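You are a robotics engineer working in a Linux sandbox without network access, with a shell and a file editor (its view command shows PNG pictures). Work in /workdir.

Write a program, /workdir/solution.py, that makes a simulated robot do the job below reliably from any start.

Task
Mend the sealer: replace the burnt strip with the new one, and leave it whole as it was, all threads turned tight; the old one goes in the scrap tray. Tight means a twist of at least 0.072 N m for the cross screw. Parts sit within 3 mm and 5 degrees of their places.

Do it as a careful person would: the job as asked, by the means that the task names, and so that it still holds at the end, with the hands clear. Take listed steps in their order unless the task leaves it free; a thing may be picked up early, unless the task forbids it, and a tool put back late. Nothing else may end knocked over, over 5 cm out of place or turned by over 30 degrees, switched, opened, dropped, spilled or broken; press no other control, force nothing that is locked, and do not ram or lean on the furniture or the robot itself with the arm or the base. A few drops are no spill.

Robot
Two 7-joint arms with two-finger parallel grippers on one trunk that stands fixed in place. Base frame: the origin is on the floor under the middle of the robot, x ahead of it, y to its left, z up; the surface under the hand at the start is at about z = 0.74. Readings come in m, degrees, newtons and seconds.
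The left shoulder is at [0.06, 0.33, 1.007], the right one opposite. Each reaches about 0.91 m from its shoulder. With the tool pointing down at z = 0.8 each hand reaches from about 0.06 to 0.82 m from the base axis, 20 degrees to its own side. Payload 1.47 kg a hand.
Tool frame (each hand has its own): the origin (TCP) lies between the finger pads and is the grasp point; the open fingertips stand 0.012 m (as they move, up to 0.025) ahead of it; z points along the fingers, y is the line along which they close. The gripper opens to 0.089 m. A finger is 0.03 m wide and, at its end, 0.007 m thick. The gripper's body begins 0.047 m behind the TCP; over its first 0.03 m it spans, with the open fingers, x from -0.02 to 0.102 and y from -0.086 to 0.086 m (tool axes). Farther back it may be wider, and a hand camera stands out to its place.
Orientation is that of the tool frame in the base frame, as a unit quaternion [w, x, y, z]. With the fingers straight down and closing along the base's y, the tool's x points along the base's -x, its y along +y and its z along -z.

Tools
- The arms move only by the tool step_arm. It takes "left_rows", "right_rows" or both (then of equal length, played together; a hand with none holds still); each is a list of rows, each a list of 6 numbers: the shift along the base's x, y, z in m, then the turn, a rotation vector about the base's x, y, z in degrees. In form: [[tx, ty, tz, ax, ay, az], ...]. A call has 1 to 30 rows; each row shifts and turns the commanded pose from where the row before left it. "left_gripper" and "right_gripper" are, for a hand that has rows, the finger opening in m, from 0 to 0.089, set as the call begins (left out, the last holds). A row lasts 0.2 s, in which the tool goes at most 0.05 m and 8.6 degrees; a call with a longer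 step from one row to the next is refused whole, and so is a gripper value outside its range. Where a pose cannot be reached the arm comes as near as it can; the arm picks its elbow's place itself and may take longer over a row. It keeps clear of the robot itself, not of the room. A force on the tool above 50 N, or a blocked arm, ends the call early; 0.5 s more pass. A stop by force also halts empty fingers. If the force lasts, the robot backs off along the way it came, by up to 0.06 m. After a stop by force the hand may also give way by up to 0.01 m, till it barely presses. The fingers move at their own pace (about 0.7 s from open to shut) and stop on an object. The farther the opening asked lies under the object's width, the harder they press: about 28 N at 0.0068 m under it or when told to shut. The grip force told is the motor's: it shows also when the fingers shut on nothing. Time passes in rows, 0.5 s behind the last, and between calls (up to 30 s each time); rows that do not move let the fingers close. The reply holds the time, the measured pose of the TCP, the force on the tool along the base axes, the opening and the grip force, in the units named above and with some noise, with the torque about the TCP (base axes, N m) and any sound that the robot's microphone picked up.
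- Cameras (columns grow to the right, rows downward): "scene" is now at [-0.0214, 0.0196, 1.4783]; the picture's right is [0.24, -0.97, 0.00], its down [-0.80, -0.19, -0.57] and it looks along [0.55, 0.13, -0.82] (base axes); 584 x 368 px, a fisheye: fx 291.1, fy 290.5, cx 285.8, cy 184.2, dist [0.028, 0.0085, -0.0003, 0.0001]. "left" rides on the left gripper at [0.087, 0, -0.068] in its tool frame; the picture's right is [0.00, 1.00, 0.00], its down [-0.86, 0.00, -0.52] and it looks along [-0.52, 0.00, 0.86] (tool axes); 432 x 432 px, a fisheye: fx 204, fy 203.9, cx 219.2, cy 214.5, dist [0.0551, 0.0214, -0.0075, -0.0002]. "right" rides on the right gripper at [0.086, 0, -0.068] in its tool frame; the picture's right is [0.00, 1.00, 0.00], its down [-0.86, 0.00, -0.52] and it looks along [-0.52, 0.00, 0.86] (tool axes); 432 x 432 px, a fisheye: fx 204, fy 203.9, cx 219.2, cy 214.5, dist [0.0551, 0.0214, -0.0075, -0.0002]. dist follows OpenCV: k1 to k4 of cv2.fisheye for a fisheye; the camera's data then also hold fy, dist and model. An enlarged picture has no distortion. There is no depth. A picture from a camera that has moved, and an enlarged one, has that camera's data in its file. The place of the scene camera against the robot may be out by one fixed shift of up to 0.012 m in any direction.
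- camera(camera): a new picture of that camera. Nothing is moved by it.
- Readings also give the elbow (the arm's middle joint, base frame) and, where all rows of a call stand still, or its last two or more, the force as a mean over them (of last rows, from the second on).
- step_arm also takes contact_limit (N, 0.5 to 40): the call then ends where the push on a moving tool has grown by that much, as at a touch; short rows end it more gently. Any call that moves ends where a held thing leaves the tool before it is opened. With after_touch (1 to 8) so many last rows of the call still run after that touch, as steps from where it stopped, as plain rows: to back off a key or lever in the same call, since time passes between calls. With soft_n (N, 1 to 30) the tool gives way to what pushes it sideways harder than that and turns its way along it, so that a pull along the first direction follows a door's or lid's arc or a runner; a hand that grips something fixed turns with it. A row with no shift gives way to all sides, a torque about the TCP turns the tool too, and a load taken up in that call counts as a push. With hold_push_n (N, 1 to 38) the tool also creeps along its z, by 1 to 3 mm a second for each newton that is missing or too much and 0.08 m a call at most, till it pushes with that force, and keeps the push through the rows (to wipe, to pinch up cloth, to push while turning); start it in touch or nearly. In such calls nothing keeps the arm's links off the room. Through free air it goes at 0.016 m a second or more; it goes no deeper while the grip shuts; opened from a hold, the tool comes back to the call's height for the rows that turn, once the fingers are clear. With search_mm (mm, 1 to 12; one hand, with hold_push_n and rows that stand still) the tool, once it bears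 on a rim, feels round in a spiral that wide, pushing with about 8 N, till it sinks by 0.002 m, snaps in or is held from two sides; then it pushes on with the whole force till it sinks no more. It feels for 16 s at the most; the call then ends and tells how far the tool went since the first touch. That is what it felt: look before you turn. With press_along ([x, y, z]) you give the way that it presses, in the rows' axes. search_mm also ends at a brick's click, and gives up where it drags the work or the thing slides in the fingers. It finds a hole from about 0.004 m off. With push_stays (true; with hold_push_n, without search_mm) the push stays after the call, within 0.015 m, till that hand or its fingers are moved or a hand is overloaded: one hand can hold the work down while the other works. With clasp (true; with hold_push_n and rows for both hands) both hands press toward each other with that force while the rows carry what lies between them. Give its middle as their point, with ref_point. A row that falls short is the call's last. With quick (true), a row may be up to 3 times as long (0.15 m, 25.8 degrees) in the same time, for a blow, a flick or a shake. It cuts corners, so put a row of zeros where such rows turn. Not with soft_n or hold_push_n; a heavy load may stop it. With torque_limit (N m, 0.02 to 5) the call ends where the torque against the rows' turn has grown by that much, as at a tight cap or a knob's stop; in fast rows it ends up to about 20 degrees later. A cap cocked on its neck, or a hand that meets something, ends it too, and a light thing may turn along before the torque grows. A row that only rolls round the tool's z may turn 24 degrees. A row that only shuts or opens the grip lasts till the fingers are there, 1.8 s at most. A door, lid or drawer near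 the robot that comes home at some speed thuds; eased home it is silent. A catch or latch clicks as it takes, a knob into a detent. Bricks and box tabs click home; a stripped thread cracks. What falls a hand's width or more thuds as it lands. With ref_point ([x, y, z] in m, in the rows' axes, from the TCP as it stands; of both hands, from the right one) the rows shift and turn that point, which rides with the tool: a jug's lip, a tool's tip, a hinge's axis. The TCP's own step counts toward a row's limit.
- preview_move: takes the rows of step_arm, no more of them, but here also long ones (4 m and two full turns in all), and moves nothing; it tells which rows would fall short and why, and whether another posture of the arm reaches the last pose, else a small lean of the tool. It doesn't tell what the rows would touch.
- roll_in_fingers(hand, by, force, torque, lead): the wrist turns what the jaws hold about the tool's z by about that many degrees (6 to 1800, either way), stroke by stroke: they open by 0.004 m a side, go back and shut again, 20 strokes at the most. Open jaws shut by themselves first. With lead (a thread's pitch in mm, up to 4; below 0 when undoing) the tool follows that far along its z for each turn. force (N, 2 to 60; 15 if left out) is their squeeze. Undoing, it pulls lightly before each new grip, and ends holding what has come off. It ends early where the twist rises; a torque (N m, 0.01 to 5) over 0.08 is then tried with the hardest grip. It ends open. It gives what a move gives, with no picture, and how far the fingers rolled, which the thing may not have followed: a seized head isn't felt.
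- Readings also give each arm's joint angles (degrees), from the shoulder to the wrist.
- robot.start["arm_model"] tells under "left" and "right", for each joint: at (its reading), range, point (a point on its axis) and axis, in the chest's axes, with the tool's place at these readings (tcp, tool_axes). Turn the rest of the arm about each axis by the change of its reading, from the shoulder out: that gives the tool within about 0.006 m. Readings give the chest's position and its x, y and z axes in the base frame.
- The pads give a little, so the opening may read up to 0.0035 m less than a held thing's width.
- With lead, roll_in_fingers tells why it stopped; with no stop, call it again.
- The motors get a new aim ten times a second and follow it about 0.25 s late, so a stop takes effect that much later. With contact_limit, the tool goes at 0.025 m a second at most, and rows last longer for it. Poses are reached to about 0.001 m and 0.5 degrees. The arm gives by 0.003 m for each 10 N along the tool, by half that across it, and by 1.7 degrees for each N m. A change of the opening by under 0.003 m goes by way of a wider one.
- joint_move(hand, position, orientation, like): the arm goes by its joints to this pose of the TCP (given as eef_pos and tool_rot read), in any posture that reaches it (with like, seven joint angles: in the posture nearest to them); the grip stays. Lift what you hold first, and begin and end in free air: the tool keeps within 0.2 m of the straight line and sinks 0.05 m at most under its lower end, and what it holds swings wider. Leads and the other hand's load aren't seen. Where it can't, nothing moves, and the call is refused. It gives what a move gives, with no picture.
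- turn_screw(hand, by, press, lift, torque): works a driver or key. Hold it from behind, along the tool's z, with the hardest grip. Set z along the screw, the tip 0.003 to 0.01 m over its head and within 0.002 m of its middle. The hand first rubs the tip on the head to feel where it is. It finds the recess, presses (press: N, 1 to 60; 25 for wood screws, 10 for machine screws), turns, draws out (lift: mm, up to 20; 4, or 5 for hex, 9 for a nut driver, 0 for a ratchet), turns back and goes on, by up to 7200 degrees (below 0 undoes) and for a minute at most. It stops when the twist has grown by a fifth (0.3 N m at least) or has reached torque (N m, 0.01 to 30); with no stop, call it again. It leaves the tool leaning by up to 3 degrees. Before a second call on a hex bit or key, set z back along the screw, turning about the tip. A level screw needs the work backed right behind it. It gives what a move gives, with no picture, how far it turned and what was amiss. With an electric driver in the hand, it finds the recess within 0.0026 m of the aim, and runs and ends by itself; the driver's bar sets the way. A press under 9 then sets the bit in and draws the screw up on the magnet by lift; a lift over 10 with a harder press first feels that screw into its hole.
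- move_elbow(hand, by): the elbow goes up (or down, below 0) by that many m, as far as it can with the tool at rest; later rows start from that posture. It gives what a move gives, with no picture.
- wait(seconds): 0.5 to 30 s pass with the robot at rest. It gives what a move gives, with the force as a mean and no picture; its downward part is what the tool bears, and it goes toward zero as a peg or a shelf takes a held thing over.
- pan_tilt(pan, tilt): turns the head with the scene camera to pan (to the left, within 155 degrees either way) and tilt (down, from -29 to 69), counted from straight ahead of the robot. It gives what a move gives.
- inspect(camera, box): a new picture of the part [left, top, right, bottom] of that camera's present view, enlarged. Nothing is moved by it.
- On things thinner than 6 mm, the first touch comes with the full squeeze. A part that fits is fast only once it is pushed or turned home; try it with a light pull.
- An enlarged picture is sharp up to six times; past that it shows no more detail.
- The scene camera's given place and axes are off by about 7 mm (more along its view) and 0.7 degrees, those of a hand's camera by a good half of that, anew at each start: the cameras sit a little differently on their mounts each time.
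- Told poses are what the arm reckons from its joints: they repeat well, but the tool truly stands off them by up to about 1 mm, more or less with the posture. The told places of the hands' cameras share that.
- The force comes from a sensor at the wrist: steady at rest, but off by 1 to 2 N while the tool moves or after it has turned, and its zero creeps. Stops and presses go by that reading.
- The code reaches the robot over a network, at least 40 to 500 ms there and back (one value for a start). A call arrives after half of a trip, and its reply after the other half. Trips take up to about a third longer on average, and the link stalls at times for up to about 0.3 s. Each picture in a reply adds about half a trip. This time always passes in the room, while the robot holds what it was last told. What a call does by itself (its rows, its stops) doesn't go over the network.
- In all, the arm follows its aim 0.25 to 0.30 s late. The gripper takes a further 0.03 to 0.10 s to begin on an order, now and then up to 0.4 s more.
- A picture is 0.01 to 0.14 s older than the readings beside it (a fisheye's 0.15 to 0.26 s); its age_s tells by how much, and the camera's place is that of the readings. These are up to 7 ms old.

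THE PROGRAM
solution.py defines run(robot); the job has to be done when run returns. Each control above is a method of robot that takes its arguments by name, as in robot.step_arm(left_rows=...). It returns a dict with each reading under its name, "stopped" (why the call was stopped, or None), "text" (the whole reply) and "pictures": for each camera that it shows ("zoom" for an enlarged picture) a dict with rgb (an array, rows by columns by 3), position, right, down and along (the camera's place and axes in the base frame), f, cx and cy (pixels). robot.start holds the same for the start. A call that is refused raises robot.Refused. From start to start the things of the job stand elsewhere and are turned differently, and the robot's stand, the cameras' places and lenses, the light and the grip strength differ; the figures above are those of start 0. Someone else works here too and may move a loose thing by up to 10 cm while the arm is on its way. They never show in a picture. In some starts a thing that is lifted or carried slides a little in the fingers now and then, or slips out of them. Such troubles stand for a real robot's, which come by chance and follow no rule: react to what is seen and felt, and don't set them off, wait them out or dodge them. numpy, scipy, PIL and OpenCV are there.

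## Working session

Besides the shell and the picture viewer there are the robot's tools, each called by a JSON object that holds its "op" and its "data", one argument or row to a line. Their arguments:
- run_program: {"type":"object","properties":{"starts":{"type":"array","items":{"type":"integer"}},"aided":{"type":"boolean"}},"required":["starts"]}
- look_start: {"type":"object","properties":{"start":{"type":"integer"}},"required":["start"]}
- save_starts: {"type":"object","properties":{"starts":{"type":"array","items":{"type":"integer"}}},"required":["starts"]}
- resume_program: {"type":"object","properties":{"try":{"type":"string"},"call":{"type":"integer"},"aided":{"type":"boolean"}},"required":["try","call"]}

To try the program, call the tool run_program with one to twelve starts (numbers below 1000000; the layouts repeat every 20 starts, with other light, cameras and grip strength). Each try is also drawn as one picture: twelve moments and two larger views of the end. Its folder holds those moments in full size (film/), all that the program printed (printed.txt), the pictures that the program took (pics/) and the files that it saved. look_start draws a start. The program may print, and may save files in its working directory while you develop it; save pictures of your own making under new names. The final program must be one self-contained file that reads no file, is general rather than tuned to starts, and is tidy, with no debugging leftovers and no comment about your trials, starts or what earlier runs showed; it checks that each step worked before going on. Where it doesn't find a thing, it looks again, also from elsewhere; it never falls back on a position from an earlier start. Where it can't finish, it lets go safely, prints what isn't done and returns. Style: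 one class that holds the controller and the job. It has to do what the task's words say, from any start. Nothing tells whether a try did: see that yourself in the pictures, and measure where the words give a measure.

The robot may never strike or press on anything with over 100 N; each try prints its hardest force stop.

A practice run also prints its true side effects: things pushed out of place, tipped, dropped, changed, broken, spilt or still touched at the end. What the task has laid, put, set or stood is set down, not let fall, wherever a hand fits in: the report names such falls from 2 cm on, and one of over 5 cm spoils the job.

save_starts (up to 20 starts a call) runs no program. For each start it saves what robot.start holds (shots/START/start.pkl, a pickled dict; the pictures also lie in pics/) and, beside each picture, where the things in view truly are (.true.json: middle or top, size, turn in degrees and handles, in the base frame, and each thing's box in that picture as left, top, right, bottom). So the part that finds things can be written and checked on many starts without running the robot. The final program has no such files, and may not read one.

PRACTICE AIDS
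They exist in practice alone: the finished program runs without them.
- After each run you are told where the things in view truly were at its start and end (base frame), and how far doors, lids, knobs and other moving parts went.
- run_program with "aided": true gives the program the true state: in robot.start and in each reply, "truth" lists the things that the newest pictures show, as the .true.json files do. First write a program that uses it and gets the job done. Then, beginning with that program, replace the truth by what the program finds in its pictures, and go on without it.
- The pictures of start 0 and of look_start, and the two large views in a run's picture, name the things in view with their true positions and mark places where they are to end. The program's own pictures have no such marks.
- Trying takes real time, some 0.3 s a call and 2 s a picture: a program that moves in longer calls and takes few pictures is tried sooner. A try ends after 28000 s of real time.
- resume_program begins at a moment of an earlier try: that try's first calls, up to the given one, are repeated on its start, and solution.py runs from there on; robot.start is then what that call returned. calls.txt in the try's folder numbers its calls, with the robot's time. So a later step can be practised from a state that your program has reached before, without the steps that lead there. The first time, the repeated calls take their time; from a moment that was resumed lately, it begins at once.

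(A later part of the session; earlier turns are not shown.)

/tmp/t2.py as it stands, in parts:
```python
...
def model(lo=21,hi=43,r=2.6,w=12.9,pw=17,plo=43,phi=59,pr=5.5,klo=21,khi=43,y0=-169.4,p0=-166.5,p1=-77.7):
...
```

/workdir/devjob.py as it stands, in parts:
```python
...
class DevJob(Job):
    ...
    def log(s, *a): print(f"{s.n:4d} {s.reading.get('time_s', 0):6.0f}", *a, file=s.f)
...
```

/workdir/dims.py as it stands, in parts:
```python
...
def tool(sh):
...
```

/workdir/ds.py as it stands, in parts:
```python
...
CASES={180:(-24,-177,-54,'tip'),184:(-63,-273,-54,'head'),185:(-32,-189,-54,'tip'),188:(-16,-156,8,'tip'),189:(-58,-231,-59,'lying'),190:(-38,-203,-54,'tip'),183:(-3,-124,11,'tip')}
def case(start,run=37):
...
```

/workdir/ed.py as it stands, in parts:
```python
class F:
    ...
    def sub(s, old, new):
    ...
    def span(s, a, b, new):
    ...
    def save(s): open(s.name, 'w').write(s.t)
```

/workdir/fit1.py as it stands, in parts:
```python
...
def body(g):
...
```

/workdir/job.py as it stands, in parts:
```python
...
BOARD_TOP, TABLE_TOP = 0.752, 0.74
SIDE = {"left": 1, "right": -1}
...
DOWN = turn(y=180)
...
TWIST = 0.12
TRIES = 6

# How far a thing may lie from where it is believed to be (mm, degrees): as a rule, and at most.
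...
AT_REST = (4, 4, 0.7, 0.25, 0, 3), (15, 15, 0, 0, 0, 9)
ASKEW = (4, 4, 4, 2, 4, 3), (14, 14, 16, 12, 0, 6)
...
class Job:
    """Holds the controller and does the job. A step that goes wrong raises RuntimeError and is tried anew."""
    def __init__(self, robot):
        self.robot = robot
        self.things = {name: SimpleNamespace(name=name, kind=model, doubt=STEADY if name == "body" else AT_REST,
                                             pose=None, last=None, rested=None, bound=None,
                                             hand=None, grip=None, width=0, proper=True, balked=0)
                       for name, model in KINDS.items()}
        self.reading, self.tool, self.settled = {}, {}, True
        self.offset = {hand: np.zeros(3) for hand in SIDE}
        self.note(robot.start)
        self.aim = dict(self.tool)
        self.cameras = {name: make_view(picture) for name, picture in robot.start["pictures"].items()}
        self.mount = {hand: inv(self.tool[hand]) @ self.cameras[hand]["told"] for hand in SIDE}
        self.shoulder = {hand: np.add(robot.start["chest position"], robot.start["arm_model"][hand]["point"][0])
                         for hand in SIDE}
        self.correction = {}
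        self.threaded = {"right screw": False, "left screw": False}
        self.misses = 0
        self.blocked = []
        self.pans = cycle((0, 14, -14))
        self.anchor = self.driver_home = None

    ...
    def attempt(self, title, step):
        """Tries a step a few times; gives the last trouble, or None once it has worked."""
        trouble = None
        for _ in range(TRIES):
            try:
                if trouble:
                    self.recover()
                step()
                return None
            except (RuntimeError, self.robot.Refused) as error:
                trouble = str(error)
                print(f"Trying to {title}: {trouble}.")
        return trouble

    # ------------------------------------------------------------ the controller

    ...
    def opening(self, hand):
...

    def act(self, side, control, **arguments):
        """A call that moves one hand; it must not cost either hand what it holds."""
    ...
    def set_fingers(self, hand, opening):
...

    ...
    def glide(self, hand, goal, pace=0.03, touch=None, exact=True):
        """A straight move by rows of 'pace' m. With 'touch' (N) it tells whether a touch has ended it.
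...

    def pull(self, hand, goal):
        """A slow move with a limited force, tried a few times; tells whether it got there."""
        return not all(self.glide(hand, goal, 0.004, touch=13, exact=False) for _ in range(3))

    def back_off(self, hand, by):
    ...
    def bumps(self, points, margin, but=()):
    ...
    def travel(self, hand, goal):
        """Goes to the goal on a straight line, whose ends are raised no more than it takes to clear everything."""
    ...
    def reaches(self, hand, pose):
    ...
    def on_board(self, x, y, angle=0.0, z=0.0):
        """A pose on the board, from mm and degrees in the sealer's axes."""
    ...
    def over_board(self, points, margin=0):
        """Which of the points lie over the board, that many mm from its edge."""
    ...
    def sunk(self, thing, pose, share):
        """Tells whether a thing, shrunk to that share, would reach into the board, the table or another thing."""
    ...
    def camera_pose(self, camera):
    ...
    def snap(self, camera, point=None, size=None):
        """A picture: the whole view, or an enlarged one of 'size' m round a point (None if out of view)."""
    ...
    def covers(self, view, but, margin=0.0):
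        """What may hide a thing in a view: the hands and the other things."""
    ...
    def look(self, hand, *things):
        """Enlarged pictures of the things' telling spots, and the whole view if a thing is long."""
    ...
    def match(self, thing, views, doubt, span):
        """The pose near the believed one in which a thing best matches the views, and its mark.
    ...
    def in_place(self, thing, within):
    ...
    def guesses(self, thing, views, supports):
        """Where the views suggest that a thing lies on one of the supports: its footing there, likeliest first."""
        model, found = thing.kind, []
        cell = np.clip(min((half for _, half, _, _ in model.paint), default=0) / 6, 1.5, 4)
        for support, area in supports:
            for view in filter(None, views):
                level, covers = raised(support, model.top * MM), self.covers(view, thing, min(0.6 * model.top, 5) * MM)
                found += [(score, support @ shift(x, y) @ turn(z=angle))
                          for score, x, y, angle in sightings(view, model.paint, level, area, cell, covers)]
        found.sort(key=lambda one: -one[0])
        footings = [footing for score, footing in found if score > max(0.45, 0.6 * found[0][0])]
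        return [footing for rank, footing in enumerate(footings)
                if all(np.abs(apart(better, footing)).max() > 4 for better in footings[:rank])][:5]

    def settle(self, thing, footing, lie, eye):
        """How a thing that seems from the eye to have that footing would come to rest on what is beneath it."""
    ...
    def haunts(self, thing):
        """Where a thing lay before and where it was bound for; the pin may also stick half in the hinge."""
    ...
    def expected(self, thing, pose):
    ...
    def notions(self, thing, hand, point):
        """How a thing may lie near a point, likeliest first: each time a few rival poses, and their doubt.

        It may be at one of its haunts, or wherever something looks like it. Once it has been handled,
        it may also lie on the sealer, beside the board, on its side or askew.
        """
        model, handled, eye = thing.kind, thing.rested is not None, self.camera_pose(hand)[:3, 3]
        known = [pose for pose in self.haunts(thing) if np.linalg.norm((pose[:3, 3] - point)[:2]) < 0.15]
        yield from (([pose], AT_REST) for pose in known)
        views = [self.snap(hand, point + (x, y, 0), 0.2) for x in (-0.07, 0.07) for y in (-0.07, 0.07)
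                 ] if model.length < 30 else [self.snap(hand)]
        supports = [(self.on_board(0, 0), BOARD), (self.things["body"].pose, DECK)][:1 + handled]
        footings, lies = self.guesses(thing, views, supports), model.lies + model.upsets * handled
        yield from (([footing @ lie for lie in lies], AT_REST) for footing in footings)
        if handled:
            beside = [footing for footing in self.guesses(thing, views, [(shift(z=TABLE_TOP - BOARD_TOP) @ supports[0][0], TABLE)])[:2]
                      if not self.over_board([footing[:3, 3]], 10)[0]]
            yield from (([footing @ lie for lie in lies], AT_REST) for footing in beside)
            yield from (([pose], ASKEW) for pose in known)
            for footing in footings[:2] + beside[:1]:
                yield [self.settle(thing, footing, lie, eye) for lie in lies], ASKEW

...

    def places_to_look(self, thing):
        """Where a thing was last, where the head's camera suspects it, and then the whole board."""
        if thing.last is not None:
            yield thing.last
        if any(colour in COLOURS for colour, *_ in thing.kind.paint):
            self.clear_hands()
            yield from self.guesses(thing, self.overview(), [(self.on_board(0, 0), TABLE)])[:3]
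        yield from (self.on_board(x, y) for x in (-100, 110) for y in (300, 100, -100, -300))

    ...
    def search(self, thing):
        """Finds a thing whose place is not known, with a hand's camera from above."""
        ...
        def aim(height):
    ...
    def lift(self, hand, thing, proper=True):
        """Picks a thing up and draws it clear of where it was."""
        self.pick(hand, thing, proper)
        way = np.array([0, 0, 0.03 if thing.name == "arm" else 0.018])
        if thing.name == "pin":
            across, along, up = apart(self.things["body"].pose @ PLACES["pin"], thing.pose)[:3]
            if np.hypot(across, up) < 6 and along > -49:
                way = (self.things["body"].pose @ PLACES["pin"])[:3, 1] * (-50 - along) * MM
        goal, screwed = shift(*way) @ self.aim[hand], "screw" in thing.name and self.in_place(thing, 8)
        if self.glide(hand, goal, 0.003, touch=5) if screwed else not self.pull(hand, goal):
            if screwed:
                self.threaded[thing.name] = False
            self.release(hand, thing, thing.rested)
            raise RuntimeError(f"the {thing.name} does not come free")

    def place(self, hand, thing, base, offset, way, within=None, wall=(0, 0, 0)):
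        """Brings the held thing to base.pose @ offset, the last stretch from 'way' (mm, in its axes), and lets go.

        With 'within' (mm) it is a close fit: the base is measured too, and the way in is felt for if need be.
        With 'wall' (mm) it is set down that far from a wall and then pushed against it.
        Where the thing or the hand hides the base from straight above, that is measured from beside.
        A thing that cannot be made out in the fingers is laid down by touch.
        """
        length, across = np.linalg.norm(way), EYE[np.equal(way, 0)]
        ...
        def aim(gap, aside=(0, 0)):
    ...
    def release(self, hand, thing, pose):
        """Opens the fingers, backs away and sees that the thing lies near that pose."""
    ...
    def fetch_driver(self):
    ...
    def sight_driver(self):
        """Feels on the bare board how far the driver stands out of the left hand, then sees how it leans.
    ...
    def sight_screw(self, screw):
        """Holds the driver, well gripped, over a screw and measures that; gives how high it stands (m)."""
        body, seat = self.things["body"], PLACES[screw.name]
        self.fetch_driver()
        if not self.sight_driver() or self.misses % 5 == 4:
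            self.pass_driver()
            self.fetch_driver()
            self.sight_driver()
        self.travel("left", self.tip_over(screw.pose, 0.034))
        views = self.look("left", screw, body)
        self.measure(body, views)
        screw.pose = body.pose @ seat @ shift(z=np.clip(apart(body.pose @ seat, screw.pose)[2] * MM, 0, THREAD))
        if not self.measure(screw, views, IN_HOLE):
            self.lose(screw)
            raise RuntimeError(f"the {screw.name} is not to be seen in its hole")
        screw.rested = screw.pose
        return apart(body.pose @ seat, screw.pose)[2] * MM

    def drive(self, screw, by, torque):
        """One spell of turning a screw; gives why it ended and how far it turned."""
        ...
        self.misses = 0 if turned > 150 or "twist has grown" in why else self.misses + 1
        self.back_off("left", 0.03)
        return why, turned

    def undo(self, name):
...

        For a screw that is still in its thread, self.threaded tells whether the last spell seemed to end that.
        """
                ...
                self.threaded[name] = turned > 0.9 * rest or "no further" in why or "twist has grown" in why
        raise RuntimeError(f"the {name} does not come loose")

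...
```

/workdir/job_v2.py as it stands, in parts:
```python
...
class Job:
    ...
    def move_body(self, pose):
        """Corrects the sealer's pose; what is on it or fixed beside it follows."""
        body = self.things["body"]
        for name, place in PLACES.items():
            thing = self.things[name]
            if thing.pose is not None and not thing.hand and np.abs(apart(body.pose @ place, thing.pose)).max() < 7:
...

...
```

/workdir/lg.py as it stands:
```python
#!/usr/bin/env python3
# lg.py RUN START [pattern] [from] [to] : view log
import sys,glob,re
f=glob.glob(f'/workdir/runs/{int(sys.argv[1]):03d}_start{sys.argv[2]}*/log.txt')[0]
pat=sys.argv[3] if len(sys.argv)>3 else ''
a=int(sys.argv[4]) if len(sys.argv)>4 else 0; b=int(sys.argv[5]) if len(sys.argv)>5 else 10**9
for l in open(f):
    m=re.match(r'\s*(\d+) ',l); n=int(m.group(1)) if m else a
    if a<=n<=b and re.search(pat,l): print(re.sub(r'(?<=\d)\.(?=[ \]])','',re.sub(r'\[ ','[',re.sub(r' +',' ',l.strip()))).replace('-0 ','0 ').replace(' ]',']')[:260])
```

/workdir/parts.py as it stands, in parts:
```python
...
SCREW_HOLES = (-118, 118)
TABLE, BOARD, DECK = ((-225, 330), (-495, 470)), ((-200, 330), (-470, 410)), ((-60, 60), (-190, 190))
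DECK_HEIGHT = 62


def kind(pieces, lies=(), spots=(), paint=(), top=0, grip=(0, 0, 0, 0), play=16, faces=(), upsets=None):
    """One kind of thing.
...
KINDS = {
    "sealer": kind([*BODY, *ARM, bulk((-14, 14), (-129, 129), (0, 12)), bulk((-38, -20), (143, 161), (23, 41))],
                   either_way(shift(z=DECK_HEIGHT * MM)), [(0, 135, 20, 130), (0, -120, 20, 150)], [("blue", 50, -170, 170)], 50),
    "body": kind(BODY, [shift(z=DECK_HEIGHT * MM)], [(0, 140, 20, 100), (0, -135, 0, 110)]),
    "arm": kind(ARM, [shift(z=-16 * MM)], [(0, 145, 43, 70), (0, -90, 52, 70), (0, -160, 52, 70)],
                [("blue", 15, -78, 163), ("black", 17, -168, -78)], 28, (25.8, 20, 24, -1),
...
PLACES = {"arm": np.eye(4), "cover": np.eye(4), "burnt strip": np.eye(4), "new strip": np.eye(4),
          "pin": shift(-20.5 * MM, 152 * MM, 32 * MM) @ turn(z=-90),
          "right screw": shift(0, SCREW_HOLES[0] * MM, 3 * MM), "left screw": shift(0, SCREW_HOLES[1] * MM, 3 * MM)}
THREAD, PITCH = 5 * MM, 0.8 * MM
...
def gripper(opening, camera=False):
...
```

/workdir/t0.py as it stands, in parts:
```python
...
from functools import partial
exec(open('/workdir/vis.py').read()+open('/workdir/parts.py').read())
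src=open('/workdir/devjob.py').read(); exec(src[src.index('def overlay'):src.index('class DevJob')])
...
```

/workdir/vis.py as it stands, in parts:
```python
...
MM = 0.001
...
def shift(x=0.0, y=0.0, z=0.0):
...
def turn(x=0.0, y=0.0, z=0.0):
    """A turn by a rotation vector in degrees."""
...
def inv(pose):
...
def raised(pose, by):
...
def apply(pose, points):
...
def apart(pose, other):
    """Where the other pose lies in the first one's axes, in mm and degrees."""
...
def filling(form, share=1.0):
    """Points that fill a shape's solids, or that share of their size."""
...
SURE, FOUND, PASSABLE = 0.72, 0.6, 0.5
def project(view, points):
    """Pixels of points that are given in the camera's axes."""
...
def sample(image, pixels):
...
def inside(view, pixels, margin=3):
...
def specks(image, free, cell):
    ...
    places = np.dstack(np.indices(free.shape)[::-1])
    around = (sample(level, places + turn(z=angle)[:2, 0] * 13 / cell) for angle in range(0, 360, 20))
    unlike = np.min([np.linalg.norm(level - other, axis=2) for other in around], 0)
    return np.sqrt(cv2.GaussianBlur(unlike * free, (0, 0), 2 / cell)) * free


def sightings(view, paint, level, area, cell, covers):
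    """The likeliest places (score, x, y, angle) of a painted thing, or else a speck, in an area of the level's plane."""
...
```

View /tmp/o.png

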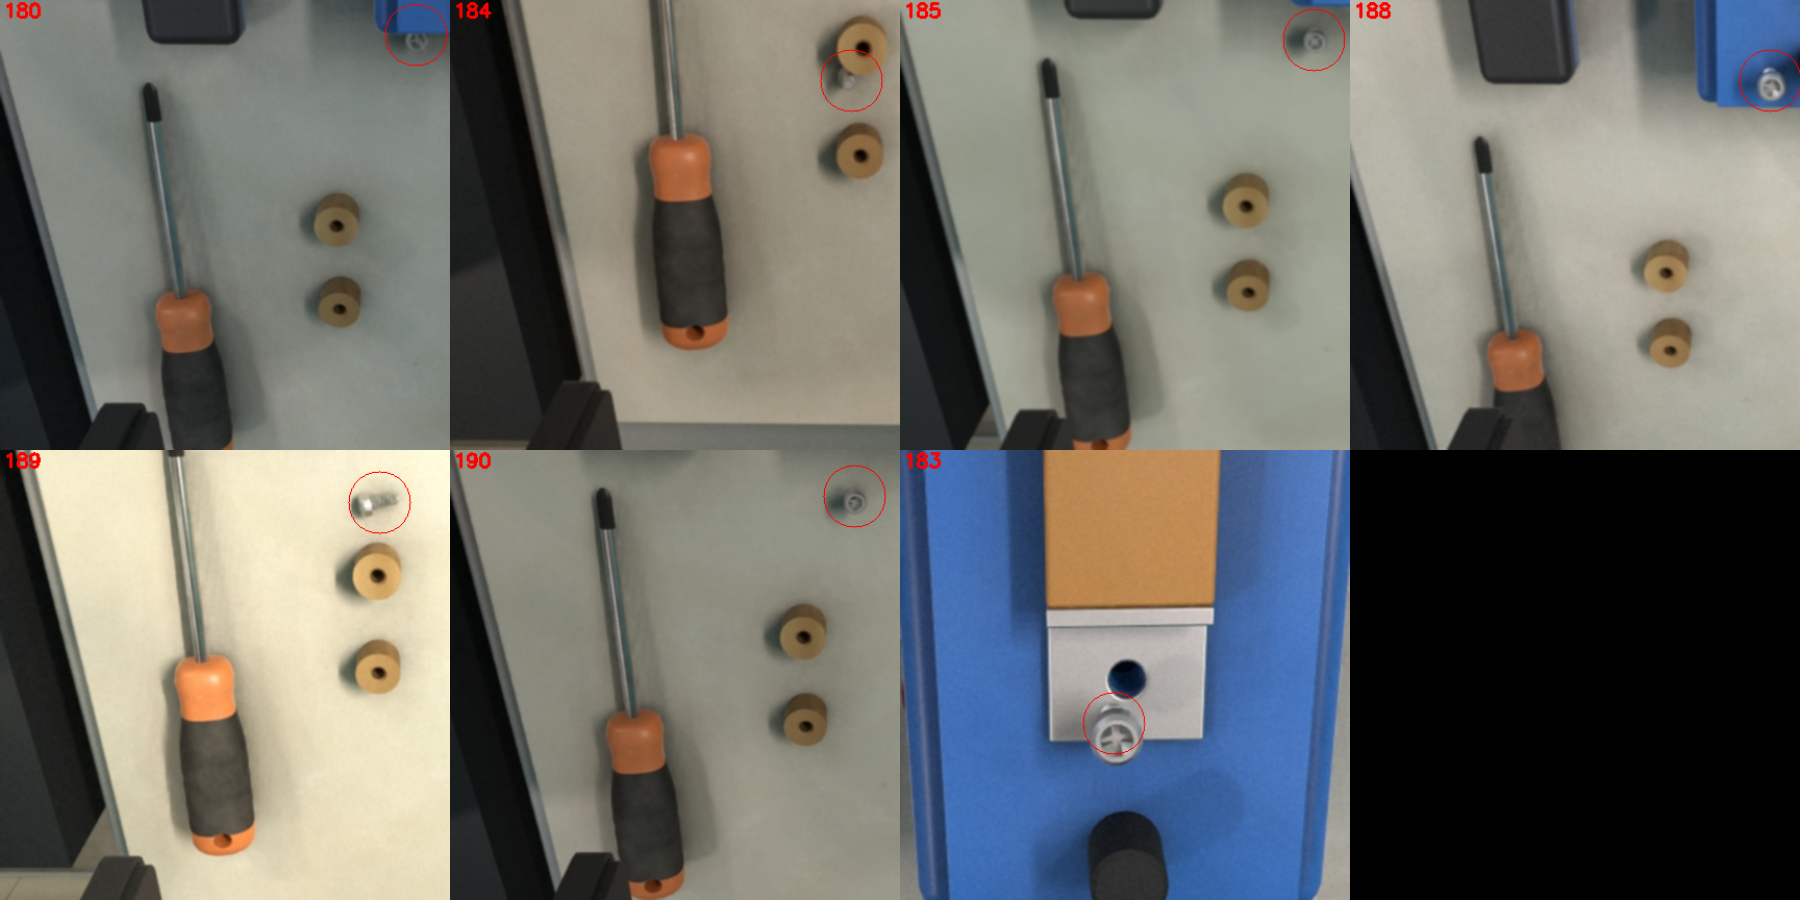

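```bash
cd /workdir && cat > ds2.py <<'EOF'
from ds import *
from itertools import cycle, product
from contextlib import suppress
exec(open('/workdir/job.py').read())
def mkjob(d):
    j=Job.__new__(Job); j.things={n:SimpleNamespace(name=n,kind=m,doubt=AT_REST,pose=d['things'].get(n),hand=None,rested=None,bound=None) for n,m in KINDS.items()}
    return j
def one(s):
    x,y,z,how=CASES[s]; d,views=case(s); B=d['things']['body']; p=B[:3,3]+np.array([x,y,z])*MM; j=mkjob(d); t=j.things['right screw']; out=[f'== {s} {how} {x,y,z}']
    wide=[v for v in views if v['lens']['f']<760][:4]
    sup=[(j.on_board(0,0),BOARD),(B,DECK)]
    for k,(support,area) in enumerate(sup):
        f=[]
        for v in wide: f+=[(round(float(sc),2),round(a*1000),round(b*1000)) for sc,a,b,_ in sightings(v,(),raised(support,4*MM),area,1.5,j.covers(v,t,2.4*MM))]
        out.append(f' sup{k} {sorted(f)[::-1][:7]}')
    v=max(views,key=lambda v:v['lens']['f']*inside(v,project(v,apply(inv(v['pose']),p)),50))
    foot=B@shift(x*MM,y*MM,{188:0,183:3}.get(s,-62)*MM); r=[]
    for k,lie in enumerate(t.kind.lies+t.kind.upsets):
        t.pose=foot@lie; pose,m=j.match(t,[v],*AT_REST); r.append((round(m,2),k,np.round(apart(B,pose)[:3]).tolist()))
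    out.append(f' f {v["lens"]["f"]:.0f} {sorted(r)[::-1][:3]} head {r[-2]} tip {r[-1]}')
    return '\n'.join(out)
if __name__=='__main__':
    from multiprocessing import Pool
    for o in Pool(7).map(one,CASES): print(o)
EOF
time python3 ds2.py; nproc
```

```text
== 180 tip (-24, -177, -54)
 sup0 [(0.49, -192, -334), (0.47, -192, -322), (0.45, -192, -347), (0.44, 34, -396), (0.44, -192, -310), (0.43, 34, -376), (0.43, 32, -274)]
 sup1 [(0.47, -40, -96), (0.45, -40, -97), (0.39, -38, -49), (0.38, -38, -50), (0.38, -38, -64), (0.37, 18, -164), (0.37, -18, -44)]
 f 458 [(0.89, 13, [-15.0, -173.0, -58.0]), (0.72, 2, [-26.0, -174.0, -58.0]), (0.65, 12, [-21.0, -180.0, -58.0])] head (0.53, 15, [-28.0, -178.0, -58.0]) tip (0.6, 16, [-22.0, -176.0, -50.0])
== 184 head (-63, -273, -54)
 sup0 [(0.58, 30, -268), (0.57, 28, -254), (0.56, 30, -280), (0.56, 28, -258), (0.56, 28, -270), (0.55, 28, -242), (0.55, 28, -286)]
 sup1 [(0.47, 30, -168), (0.43, -10, -152), (0.43, -33, -130), (0.39, -33, -142), (0.21, -50, -174), (0.18, -46, -162), (0.16, -48, -145)]
 f 1323 [(0.72, 14, [-61.0, -266.0, -58.0]), (0.61, 15, [-64.0, -273.0, -58.0]), (0.57, 7, [-66.0, -273.0, -58.0])] head (0.61, 15, [-64.0, -273.0, -58.0]) tip (0.48, 16, [-57.0, -259.0, -50.0])
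== 185 tip (-32, -189, -54)
 sup0 [(0.53, 26, -275), (0.52, 25, -256), (0.5, 26, -287), (0.49, 25, -299), (0.47, -46, -88), (0.45, -40, -190), (0.45, -46, -88)]
 sup1 [(0.52, -12, -154), (0.5, -45, -94), (0.48, -20, -60), (0.47, -18, -72), (0.47, -45, -94), (0.4, -36, -163), (0.38, -44, -74)]
 f 1209 [(0.63, 3, [-35.0, -172.0, -57.0]), (0.57, 16, [-33.0, -189.0, -50.0]), (0.56, 15, [-32.0, -189.0, -58.0])] head (0.56, 15, [-32.0, -189.0, -58.0]) tip (0.57, 16, [-33.0, -189.0, -50.0])
== 188 tip (-16, -156, 8)
 sup0 [(0.49, -47, -94), (0.48, -47, -94), (0.47, 26, -262), (0.46, 26, -276), (0.45, 26, -290), (0.44, 26, -250), (0.44, -134, -10)]
 sup1 [(0.49, -42, -92), (0.47, -42, -94), (0.46, -18, -70), (0.46, -18, -72), (0.45, -18, -28), (0.45, -18, -60), (0.45, -18, -98)]
 f 691 [(0.58, 6, [-3.0, -156.0, 4.0]), (0.56, 15, [-16.0, -158.0, 4.0]), (0.56, 7, [-19.0, -162.0, 4.0])] head (0.56, 15, [-16.0, -158.0, 4.0]) tip (0.52, 16, [-16.0, -156.0, 12.0])
== 189 lying (-58, -231, -59)
 sup0 [(0.59, 28, -256), (0.59, 28, -274), (0.59, 28, -278), (0.57, 28, -244), (0.57, 28, -244), (0.56, 28, -256), (0.56, 28, -412)]
 sup1 [(0.6, -10, -152), (0.52, -34, -121), (0.52, -34, -124), (0.51, -18, -98), (0.51, -34, -106), (0.51, -34, -134), (0.5, -34, -136)]
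 f 1389 [(0.67, 4, [-62.0, -231.0, -57.0]), (0.53, 15, [-66.0, -233.0, -58.0]), (0.5, 16, [-65.0, -230.0, -50.0])] head (0.53, 15, [-66.0, -233.0, -58.0]) tip (0.5, 16, [-65.0, -230.0, -50.0])
== 190 tip (-38, -203, -54)
 sup0 [(0.64, -44, -206), (0.64, -46, -206), (0.63, -46, -206), (0.63, -46, -206), (0.55, 26, -278), (0.54, 26, -250), (0.54, 26, -266)]
 sup1 [(0.57, -10, -156), (0.53, -45, -97), (0.52, -45, -97), (0.45, -20, -73), (0.45, -20, -85), (0.42, -34, -87), (0.42, -36, -66)]
 f 1326 [(0.77, 16, [-39.0, -204.0, -50.0]), (0.66, 15, [-38.0, -206.0, -58.0]), (0.58, 12, [-40.0, -206.0, -57.0])] head (0.66, 15, [-38.0, -206.0, -58.0]) tip (0.77, 16, [-39.0, -204.0, -50.0])
== 183 tip (-3, -124, 11)
 sup0 []
 sup1 []
 f 1356 [(0.89, 16, [-3.0, -125.0, 15.0]), (0.73, 15, [-2.0, -127.0, 7.0]), (0.55, 11, [-3.0, -127.0, 7.0])] head (0.73, 15, [-2.0, -127.0, 7.0]) tip (0.89, 16, [-3.0, -125.0, 15.0])
2
real	0m20.578s
user	0m38.267s
sys	0m1.810s
```

```bash
cd /workdir && cat > ds3.py <<'EOF'
from ds2 import *
import ds2
def specksA(image, free, cell):
    level = np.log(cv2.GaussianBlur(image, (0, 0), 2 / cell) + 20)
    places = np.dstack(np.indices(free.shape)[::-1])
    around = (sample(level, places + turn(z=angle)[:2, 0] * 13 / cell) for angle in range(0, 360, 5))
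    unlike = np.min([np.linalg.norm(level - other, axis=2) for other in around], 0)
    return np.sqrt(cv2.GaussianBlur(unlike * free, (0, 0), 2 / cell)) * free
def corner(image, free, cell, s=3):
    level=np.log(image+20); gx,gy=(cv2.Sobel(level,cv2.CV_32F,dx,1-dx)*free[...,None]/8/cell for dx in (1,0))
    a,b,c=(cv2.GaussianBlur(p.sum(2),(0,0),s/cell) for p in (gx*gx,gx*gy,gy*gy))
    return np.sqrt(np.maximum((a+c)/2-np.hypot((a-c)/2,b),0))
def specksB(image, free, cell): return np.sqrt(corner(image,free,cell)*4)*free
def specksC(image, free, cell): return np.sqrt(specksA(image,free,cell)*specksB(image,free,cell))
def one(s):
    x,y,z,how=CASES[s]; d,views=case(s); B=d['things']['body']; p=B[:3,3]+np.array([x,y,z])*MM; j=mkjob(d); t=j.things['right screw']; out=[f'== {s} {how} {x,y,z}']
    wide=[v for v in views if v['lens']['f']<760][:4]
    sup=[(j.on_board(0,0),BOARD),(B,DECK)]
    for nm,fn,cell in (('A',specksA,1.5),('B',specksB,1.),('C',specksC,1.)):
        ds2.specks=fn; import t0; t0.specks=fn; f=[]
        for k,(support,area) in enumerate(sup):
            for v in wide: f+=[(round(float(sc),2),round(a*1000),round(b*1000),k) for sc,a,b,_ in sightings(v,(),raised(support,4*MM),area,cell,j.covers(v,t,2.4*MM))]
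        f.sort(reverse=True); f=[a for i,a in enumerate(f) if all(np.hypot(a[1]-b[1],a[2]-b[2])>6 for b in f[:i])]
        out.append(f' {nm} '+' '.join(f"{'*' if np.hypot(a[1]-x,a[2]-y)<12 else ''}{a[0]}({a[1]},{a[2]}){'d'*a[3]}" for a in f[:7]))
    return '\n'.join(out)
if __name__=='__main__':
    from multiprocessing import Pool
    for o in Pool(2).map(one,[s for s in CASES if s!=183]): print(o)
EOF
time python3 ds3.py
```

```text
== 180 tip (-24, -177, -54)
 A 0.44(-40,-96)d 0.34(18,-164)d 0.32(-39,-115)d 0.31(-39,-128)d *0.28(-28,-168)d 0.27(-70,-263) 0.27(-70,-308)
 B 0.78(-28,-165)d 0.72(-40,-104)d 0.7(36,-162)d 0.7(-40,-84)d *0.61(-26,-183) 0.53(57,-173) 0.52(-39,-127)d
 C 0.46(-29,-166)d 0.44(-40,-84)d 0.44(-40,-99)d *0.4(-28,-182) 0.4(-39,-128)d 0.37(36,-163)d 0.33(17,-164)d
== 184 head (-63, -273, -54)
 A *0.41(-72,-266) 0.4(-10,-152)d 0.37(-74,-308) 0.34(-45,-136)d 0.32(27,-169)d 0.27(15,-170)d 0.24(32,-220)
 B 0.82(-32,-164)d 0.79(33,-165)d *0.7(-70,-277) 0.63(-12,-155)d 0.62(-45,-138)d 0.54(-64,-151) 0.53(-74,-309)
 C 0.48(-11,-153)d 0.47(32,-167)d 0.46(-44,-137)d 0.45(-73,-265) 0.45(-73,-309) 0.42(-32,-164)d *0.38(-70,-277)
== 185 tip (-32, -189, -54)
 A 0.47(-45,-94)d 0.46(-12,-152)d *0.45(-40,-190) 0.37(-46,-88) 0.34(-39,-175)d 0.34(-46,-131) 0.32(3,-166)d
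 B 0.76(-36,-164)d 0.73(-40,-179)d 0.73(-45,-74) 0.73(-45,-100) *0.7(-40,-193) 0.7(-45,-84)d 0.67(31,-163)d
 C *0.53(-39,-189) 0.49(-11,-153)d 0.49(-37,-164)d 0.48(-40,-176)d 0.46(-45,-75) 0.45(-45,-100) 0.44(-45,-84)d
== 188 tip (-16, -156, 8)
 A 0.46(-42,-92)d 0.37(-40,-158)d *0.35(-12,-156)d 0.29(10,-166)d 0.28(-30,-164)d 0.28(-47,-80) 0.27(-76,-263)
 B *0.97(-14,-161)d 0.82(-35,-162)d *0.73(-14,-150)d 0.64(32,-163)d 0.64(-42,-81)d 0.62(-47,-103) *0.51(-25,-155)d
 C *0.53(-12,-157)d 0.51(-38,-162)d 0.43(-42,-82)d 0.43(-43,-97)d *0.4(-23,-162)d 0.35(31,-165)d 0.32(-75,-263)
== 189 lying (-58, -231, -59)
 A 0.58(-10,-152)d 0.46(-74,-263) *0.42(-60,-230) 0.38(-74,-306) 0.34(16,-166)d 0.34(-45,-100)d 0.33(-44,-120)d
 B 0.96(-33,-162)d 0.83(32,-162)d *0.83(-64,-235) 0.74(-14,-154)d 0.7(-45,-108)d 0.63(-45,-165)d *0.63(-53,-230)
 C 0.61(-11,-153)d *0.57(-60,-231) 0.51(-74,-263) 0.49(-33,-162)d 0.47(31,-166)d 0.45(-74,-308) 0.44(-45,-105)d
== 190 tip (-38, -203, -54)
 A *0.64(-46,-206) 0.51(-10,-154)d 0.5(-45,-98)d 0.36(-76,-264) 0.34(-44,-118)d 0.34(-45,-156)d 0.32(-46,-89)
 B 0.82(-35,-166)d 0.78(-44,-101) 0.77(-44,-75) 0.76(31,-165)d 0.76(-45,-107)d 0.73(-45,-87)d *0.69(-46,-208)
 C *0.65(-45,-206) 0.54(-11,-155)d 0.48(-36,-166)d 0.47(-44,-107)d 0.45(-44,-76) 0.45(-44,-87)d 0.41(-44,-131)
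real	0m22.976s
user	0m42.056s
sys	0m0.675s
```

```bash
cd /workdir; for s in 182 191 189; do echo == $s; n=$(grep "JAM spell" runs/037_start$s/log.txt | tail -1 | awk '{print $1}'); ./lg.py 037 $s "turn \{|HEIGHT|TROUBLE|truth cross screw \[0 -11" $((n-1)) 1000 | cut -c1-125 | head -24; done
```

```text
== 182
532 1221 HEIGHT right screw 2.9 threaded True
535 1238 turn {'stopped': 'the twist has grown', 'time_s': 1238.1, 'turned': -66.0}
551 1255 HEIGHT right screw 2.5 threaded True
554 1274 turn {'stopped': 'the twist has grown', 'time_s': 1274.0, 'turned': 0.0}
570 1291 HEIGHT right screw 5.0 threaded True
630 1380 TROUBLE the right screw does not come free
679 1451 HEIGHT right screw 3.6 threaded True
682 1512 turn {'stopped': 'it comes no further out', 'time_s': 1511.8, 'turned': -484.0}
697 1532 HEIGHT right screw 3.1 threaded True
700 1587 turn {'stopped': 'it comes no further out', 'time_s': 1586.6, 'turned': -463.0}
716 1608 HEIGHT right screw 2.8 threaded True
719 1631 turn {'stopped': 'the twist has grown', 'time_s': 1630.9, 'turned': -42.0}
735 1651 HEIGHT right screw 5.2 threaded True
795 1738 TROUBLE the right screw does not come free
844 1810 HEIGHT right screw 3.5 threaded True
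847 1855 turn {'stopped': 'it comes no further out', 'time_s': 1855.1, 'turned': -443.0}
864 1877 HEIGHT right screw 2.9 threaded True
867 1931 turn {'stopped': 'it comes no further out', 'time_s': 1931.3, 'turned': -474.0}
883 1952 HEIGHT right screw 2.8 threaded True
886 1967 turn {'stopped': 'the twist has grown', 'time_s': 1966.7, 'turned': 0.0}
902 1983 HEIGHT right screw 5.1 threaded True
999 2109 TROUBLE the right screw does not come free
== 191
532 1282 HEIGHT right screw 4.6 threaded True
593 1381 TROUBLE the right screw does not come free
642 1460 HEIGHT right screw 5.2 threaded True
700 1556 TROUBLE the right screw does not come free
749 1636 HEIGHT right screw 4.9 threaded True
807 1732 TROUBLE the right screw does not come free
== 189
602 1331 HEIGHT right screw 4.9 threaded True
660 1419 TROUBLE the right screw does not come free
712 1495 HEIGHT right screw 5.0 threaded True
768 1585 TROUBLE the right screw slipped out of the fingers
821 1656 TROUBLE the right screw lies out of reach
```

```bash
cd /workdir && cp job.py job_v7.py && cp vis.py vis_v7.py && cp parts.py parts_v7.py && cat ed.py && cat > /tmp/e1.py <<'EOF'
import sys; sys.path.insert(0,'/workdir')
from ed import F
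f=F('/workdir/job.py')
f.sub('''TRIES = 6
''','''TRIES, PATIENCE = 6, 1800
''')
f.sub('''        """Tries a step a few times; gives the last trouble, or None once it has worked."""
        trouble = None
''','''        """Tries a step a few times; gives the last trouble, or None once it has worked."""
        trouble, begun = None, self.reading["time_s"]
''')
f.sub('''                print(f"Trying to {title}: {trouble}.")
''','''                print(f"Trying to {title}: {trouble}.")
            if self.reading["time_s"] > begun + PATIENCE:
                break
''')
f.sub('''self.threaded = {"right screw": False, "left screw": False}''','''self.threaded = {"right screw": 0, "left screw": 0}''')
f.sub('''    def pull(self, hand, goal):
        """A slow move with a limited force, tried a few times; tells whether it got there."""
        return not all(self.glide(hand, goal, 0.004, touch=13, exact=False) for _ in range(3))
''','''    def pull(self, hand, goal, force=13):
        """A slow move with a limited force, tried a few times; tells whether it got there."""
        return not all(self.glide(hand, goal, 0.004, touch=force, exact=False) for _ in range(3))
''')
f.sub('''footings[:rank])][:5]''','''footings[:rank])][:5 if model.paint else 8]''')
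f.sub('''if score > max(0.45, 0.6 * found[0][0])]''','''if score > max(0.45, 0.55 * found[0][0])]''')
f.span('''        model, handled, eye = thing.kind''','''    def places_to_look''','''        model, handled, small = thing.kind, thing.rested is not None, thing.kind.length < 30
        known = [pose for pose in self.haunts(thing) if np.linalg.norm((pose[:3, 3] - point)[:2]) < 0.15]
        views = [self.snap(hand, point + (x, y, 0), 0.2) for x in (-0.07, 0.07) for y in (-0.07, 0.07)
                 ] if small else [self.snap(hand)]
        supports = [(self.on_board(0, 0, z=z), area) for z, area in LEVELS[:(4 if small else 2) if handled else 1]]
        lies = model.lies + model.upsets * handled
        yield from (([pose], AT_REST) for pose in known)
        footings = self.guesses(thing, views, supports)
        yield from (([footing @ lie for lie in lies], AT_REST) for footing in footings)
        yield from (([pose], ASKEW) for pose in known)
        if handled and not small:
            table = raised(self.on_board(0, 0), TABLE_TOP - BOARD_TOP)
            beside = [footing for footing in self.guesses(thing, views, [(table, TABLE)])[:2]
                      if not self.over_board([footing[:3, 3]], 10)[0]]
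            yield from (([footing @ lie for lie in lies], AT_REST) for footing in beside)
            for footing in footings[:2] + beside[:1]:
                yield [self.settle(thing, footing, lie, self.camera_pose(hand)[:3, 3]) for lie in lies], ASKEW

    def judge(self, thing, hand, poses, doubt):
        """The best of some rival poses after a close look, and its mark."""
        view, fits = self.snap(hand, poses[0][:3, 3], (1.3 * thing.kind.length + 50) * MM), []
        for thing.pose in poses:
            pose, mark = self.match(thing, [view] if view else [], *doubt)
            fits.append((pose, mark - 0.1 * (len(fits) >= len(thing.kind.lies))))
        thing.pose, mark = max(fits, key=lambda fit: fit[1])
        return self.match(thing, self.look(hand, thing), *doubt) if mark > 0.4 else (thing.pose, mark)

    def judge_screw(self, screw, hand, poses, doubt):
        """The same for a screw, whose lies look alike from above: views from two sides have to agree."""
        point, bulky = poses[0][:3, 3], filling(gripper(self.opening(hand), camera=True))
        over, views, fits = shift(*point[:2], max(point[2] + 0.09, BOARD_TOP + 0.14)), [], []
        for angle in (0, 90, 180):
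            goal = over @ turn(z=angle * SIDE[hand]) @ DOWN @ shift(x=0.03)
            if self.reaches(hand, goal) and not self.bumps(apply(goal, bulky), 0.012):
                self.travel(hand, goal)
                views += filter(None, [self.snap(hand, point, 0.06)])
        for screw.pose in poses:
            screw.pose, _ = self.match(screw, views, *doubt)
            marks = sorted(self.match(screw, [view], doubt[0], np.zeros(6))[1] for view in views)
            fits.append((screw.pose, sum(marks[-2:]) / 2))
        return max(fits, key=lambda fit: fit[1])

    def spot(self, thing, hand, point):
        """Looks for a thing under a hand, near a point; tells whether it was found."""
        best, judge = (None, FOUND, AT_REST), self.judge_screw if "screw" in thing.name else self.judge
        try:
            for poses, doubt in self.notions(thing, hand, point):
                pose, mark = judge(thing, hand, poses, doubt)
                if mark > best[1] and (self.expected(thing, pose) or not self.sunk(thing, pose, 0.6)):
                    best = pose, mark, doubt
                if best[1] >= SURE:
                    break
        finally:
            thing.pose, _, thing.doubt = best
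        return thing.pose is not None

    def places_to_look''')
f.span('''        goal, screwed = shift(*way)''','''    def place(self''','''        screwed = "screw" in thing.name and self.in_place(thing, 8)
        if not (self.unthread(hand, thing) if screwed else self.pull(hand, shift(*way) @ self.aim[hand])):
            if screwed:
                self.threaded[thing.name] = 0
            self.release(hand, thing, thing.rested)
            raise RuntimeError(f"the {thing.name} does not come free")

    def unthread(self, hand, screw):
        """Draws a gripped screw out of its hole, and tells whether it came.

        While the thread's very end holds it, it is twisted under a light pull, by the few degrees there is room for.
        """
        def force_after(rise, angle):
            rows = [[0.0, 0.0, rise / 8, 0.0, 0.0, angle / 8]] * 8 + [[0.0] * 6] * 3
            self.act(hand, "step_arm", **{hand + "_rows": rows}, ref_point=(screw.pose - self.tool[hand])[:3, 3].tolist())
            return self.reading[hand + "_ft_force"][2]

        for twists in ((7, -14, 14), (14,), (14,), (14, -14, 14)):
            rest = force_after(0, 0)
            for rise, angle in [(0.0025, 0)] + [(0, angle) for angle in twists]:
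                if force_after(rise, angle) > rest - 1.6:
                    self.aim[hand] = self.tool[hand]
                    return self.pull(hand, raised(self.aim[hand], 0.016), 5)
            force_after(-0.0025, 0)
            self.set_fingers(hand, screw.width + 3.5)
            force_after(0, -14)
            self.set_fingers(hand, 0)
        self.aim[hand] = self.tool[hand]
        return False

    def place(self''')
f.span('''        body, seat = self.things["body"], PLACES[screw.name]
''','''        self.fetch_driver()
        if not self.sight_driver() or''','''        body = self.things["body"]
        self.fetch_driver()
        if not self.sight_driver() or''')
f.sub('''        screw.pose = body.pose @ seat @ shift(z=np.clip(apart(body.pose @ seat, screw.pose)[2] * MM, 0, THREAD))
''','''        self.reckon(screw, 0)
''')
f.sub('''        return apart(body.pose @ seat, screw.pose)[2] * MM
''','''        return apart(body.pose @ PLACES[screw.name], screw.pose)[2] * MM

    def reckon(self, screw, rise):
        """Takes a screw to be upright in its hole, and to have risen that far along its thread."""
        seat = self.things["body"].pose @ PLACES[screw.name]
        screw.pose = seat @ shift(z=np.clip(apart(seat, screw.pose)[2] * MM + rise, 0, THREAD))
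''')
f.sub('''        self.back_off("left", 0.03)
        return why, turned
''','''        self.reckon(screw, -np.sign(by) * turned / 360 * PITCH)
        self.back_off("left", 0.03)
        return why, turned
''')
f.span('''        For a screw that is still in its thread''','''        raise RuntimeError(f"the {name} does not come loose")''','''        For a screw that is still in its thread, self.threaded counts the signs that the thread has run out.
        """
        screw = self.things[name]
        for _ in range(20):
            self.search(screw)
            if name not in self.threaded or not self.in_place(screw, 8):
                return
            height, signs = self.sight_screw(screw), self.threaded[name]
            if signs and height > (0.8 if signs < 2 else 0.45) * THREAD:
                del self.threaded[name]
                self.reckon(screw, THREAD)
            else:
                rest = float(360 * max(THREAD - height, 0) / PITCH + 400)
                why, turned = self.drive(screw, -rest, 0.4 if height < 0.25 * THREAD else 0.16)
                ended = 2 if "twist has grown" in why else turned > 0.9 * rest or "no further" in why
                self.threaded[name] = signs + ended if ended and height > 0.25 * THREAD else 0
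        raise RuntimeError(f"the {name} does not come loose")''')
f.save()
f=F('/workdir/vis.py')
f.sub('''for angle in range(0, 360, 20))
    unlike''','''for angle in range(0, 360, 5))
    unlike''')
f.sub('''np.sqrt(cv2.GaussianBlur(unlike * free, (0, 0), 2 / cell)) * free''','''np.sqrt(3 * cv2.GaussianBlur(unlike * free, (0, 0), 2 / cell)) * free''')
f.save()
f=F('/workdir/parts.py')
f.sub('''TABLE, BOARD, DECK = ((-225, 330), (-495, 470)), ((-200, 330), (-470, 410)), ((-60, 60), (-190, 190))
DECK_HEIGHT = 62
''','''TABLE, BOARD = ((-225, 330), (-495, 470)), ((-200, 330), (-470, 410))
DECK_HEIGHT = 62

# What a thing may lie on (height over the board, area): the board, the deck, the cover's tabs and its top.
LEVELS = [(0, BOARD), (DECK_HEIGHT, ((-60, 60), (-190, 190))), (DECK_HEIGHT + 3, ((-18, 18), (-133, 133))),
          (DECK_HEIGHT + 12, ((-18, 18), (-111, 111)))]
''')
f.save()
EOF
python3 /tmp/e1.py; grep -n "DECK\b" job.py parts.py mock.py mc.py; grep -n "def places_to_look\|def place(self\|does not come loose\|if not self.sight_driver() or" job.py; ./sq.py 036 | head -30
```

```text
class F:
    def __init__(s, name): s.name = name; s.t = open(name).read()
    def sub(s, old, new):
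        assert s.t.count(old) == 1, (s.t.count(old), old)
        s.t = s.t.replace(old, new); return s
    def span(s, a, b, new):
        i = s.t.index(a); k = s.t.index(b, i); s.t = s.t[:i] + new + s.t[k:]; return s
    def save(s): open(s.name, 'w').write(s.t)
481:    def places_to_look    def places_to_look(self, thing):
796:    def place(self    def place(self, hand, thing, base, offset, way, within=None, wall=(0, 0, 0)):
1058:        if not self.sight_driver() or        self.fetch_driver()
1059:        if not self.sight_driver() or self.misses % 5 == 4:
1110:        raise RuntimeError(f"the {name} does not come loose")        raise RuntimeError(f"the {name} does not come loose")
160 r h0.6y-90 [371] h1.5y100 [481] h2.9y22 [484] h4.8y-76 [TW267] h5.2y-120 STUCK h5.8y-119 [NF384] h5.3y-97
160 l h-0.4y-90 [523] h1.5y-108 [736] h3.3y-105 ['the bit has found no rec0] h4.5y-120 [625] h5.0y-96 STUCK h4.7y-94 [TW0] h5.2y81 STUCK h5.0y81 [TW0] h5.2y79 STUCK h4.9y79 [NF414] h4.3y121
161 r h0.1y-90 [484] h1.5y104 [483] h2.6y14 [483] h4.2y-77 [484] h4.5y165 [TW4] h4.8y166 STUCK !is not to be !is nowhere t !is nowhere t
161 l h-0.4y-90 [543] h1.0y-83 [676] h2.5y-180 [1058] h2.7y96 h4.9y87 h4.5y86
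162 r h0.5y-90 [474] h1.8y116 [998] h3.7y13 [384] h5.3y-92 [TW0] h5.2y-90 STUCK h5.2y-90 [NF399] h5.1y104 !slipped out  !is nowhere t !is nowhere t
162 l h-0.4y-90 [483] h1.1y-143 [483] h2.6y125 [384] h4.0y32 [TW468] h4.8y140
163 r h0.3y-90 [473] h1.8y171 [473] h3.4y81 [473] h3.8y-8 ['the bit has found no rec0] h5.7y150 [111] h5.2y-125 ['the bit has left its rec151] h5.1y71 ['the bit has found no rec0] h6.0y-114 ['the bit has left its rec254] h5.6y-44 [TW4] h5.4y-42 STUCK h5.3y-43 [TW5] h5.2y-43 STUCK !is not to be !is not to be
163 l h0.2y-90 [1016] h2.2y-163 [513] h3.9y143 [722] h5.6y146 [398] h3.3y-168 [NF726] h4.4y-151
164 r h0.1y-90 [473] h1.7y99 [471] h2.7y9 [51] h3.5y-173 [756] h5.8y-92 [TW52] h5.4y-100 STUCK h3.1y-102 [TW268] h5.4y177 STUCK h5.1y176 [TW59] h5.4y-106 STUCK h5.2y-108 [TW0] h5.0y-106 STUCK
164 l h0.0y-90 [523] h1.3y-103 [733] h3.1y-95 [161] h4.1y-8 [NF433] h5.3y-101
165 r h0.2y-90 [473] h1.7y100 [473] h3.0y8 [374] h4.3y-85 [TW267] h5.2y-96 STUCK h5.3y-95 [TW0] h5.2y-91 STUCK h5.4y-92 [NF399] h4.4y115
165 l h0.3y-90 [470] h1.9y-139 [111] h2.6y-153 [353] h4.0y118 [513] h5.5y52 [TW3] h5.1y49 STUCK h4.9y49 [NF433] h3.3y-102 [TW2] h5.3y15 STUCK h4.8y14 [NF480] h5.1y-59
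166 r h0.4y-90 [101] h1.6y-160 [918] h3.0y13 [383] h4.6y-75 [483] h6.5y-163 [TW0] h5.3y-170 STUCK h5.2y-171 [TW47] h5.3y-116 STUCK
166 l h0.1y-90 [484] h0.9y132 [673] h2.8y130 [484] h4.3y43 [TW216] h4.9y35
167 r h0.0y-90 [481] h1.0y113 [484] h2.9y22 [909] h4.7y-172 [529] h4.9y-7
167 l h-0.4y-90 [543] h1.2y-165 [453] h2.7y-164 [543] h4.2y-166 [454] h5.0y-165 [398] h4.6y44
168 r h0.3y-90 ['the bit has left its rec52] h0.9y-41 ['the bit has left its rec52] h0.5y-9 [NF271] h0.6y115 [682] h2.6y20 [483] h3.7y-70 [111] h4.7y-77 [383] h2.9y103 [NF383] h2.5y9 [NF483] h6.0y-78
168 l h-0.2y-90 [543] h1.3y-166 [553] h2.4y-158 [181] h3.6y-77 [NF553] h5.2y-59
169 r h0.3y-90 [473] h1.3y103 [988] h3.6y-79 [473] h5.3y-170 [NF399] h4.7y17
169 l h0.1y-90 [513] h1.5y165 ['the bit has found no rec0] h2.5y-69 ['the bit has found no rec0] h2.2y49 [1029] h4.4y-23 [383] h5.0y-151 [TW0] h4.8y-157 STUCK h5.3y-156 [NF399] h5.1y37
170 r h0.0y-90 [111] h0.9y-167 [919] h2.8y5 [473] h4.0y-82 [TW291] h4.9y-94 STUCK h4.9y-94 [TW4] h4.9y-92 STUCK h4.9y-91 [TW0] h4.8y-93 STUCK h4.8y-93 [NF383] h5.9y-173
170 l h0.1y-90 [523] h1.5y-105 [433] h2.8y167 [433] h4.1y76 [NF433] h4.9y-29 STUCK h4.9y-28 [NF438] h5.6y176
171 r h0.5y-90 [998] h2.8y164 [473] h4.0y80 ['the bit has found no rec210] h5.0y91 [NF383] h4.9y-55 STUCK h5.5y-52 [NF398] h6.2y96
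171 l h0.4y-90 [433] h1.8y-112 [523] h3.3y155 [1009] h5.0y55 [NF399] h5.1y120
```

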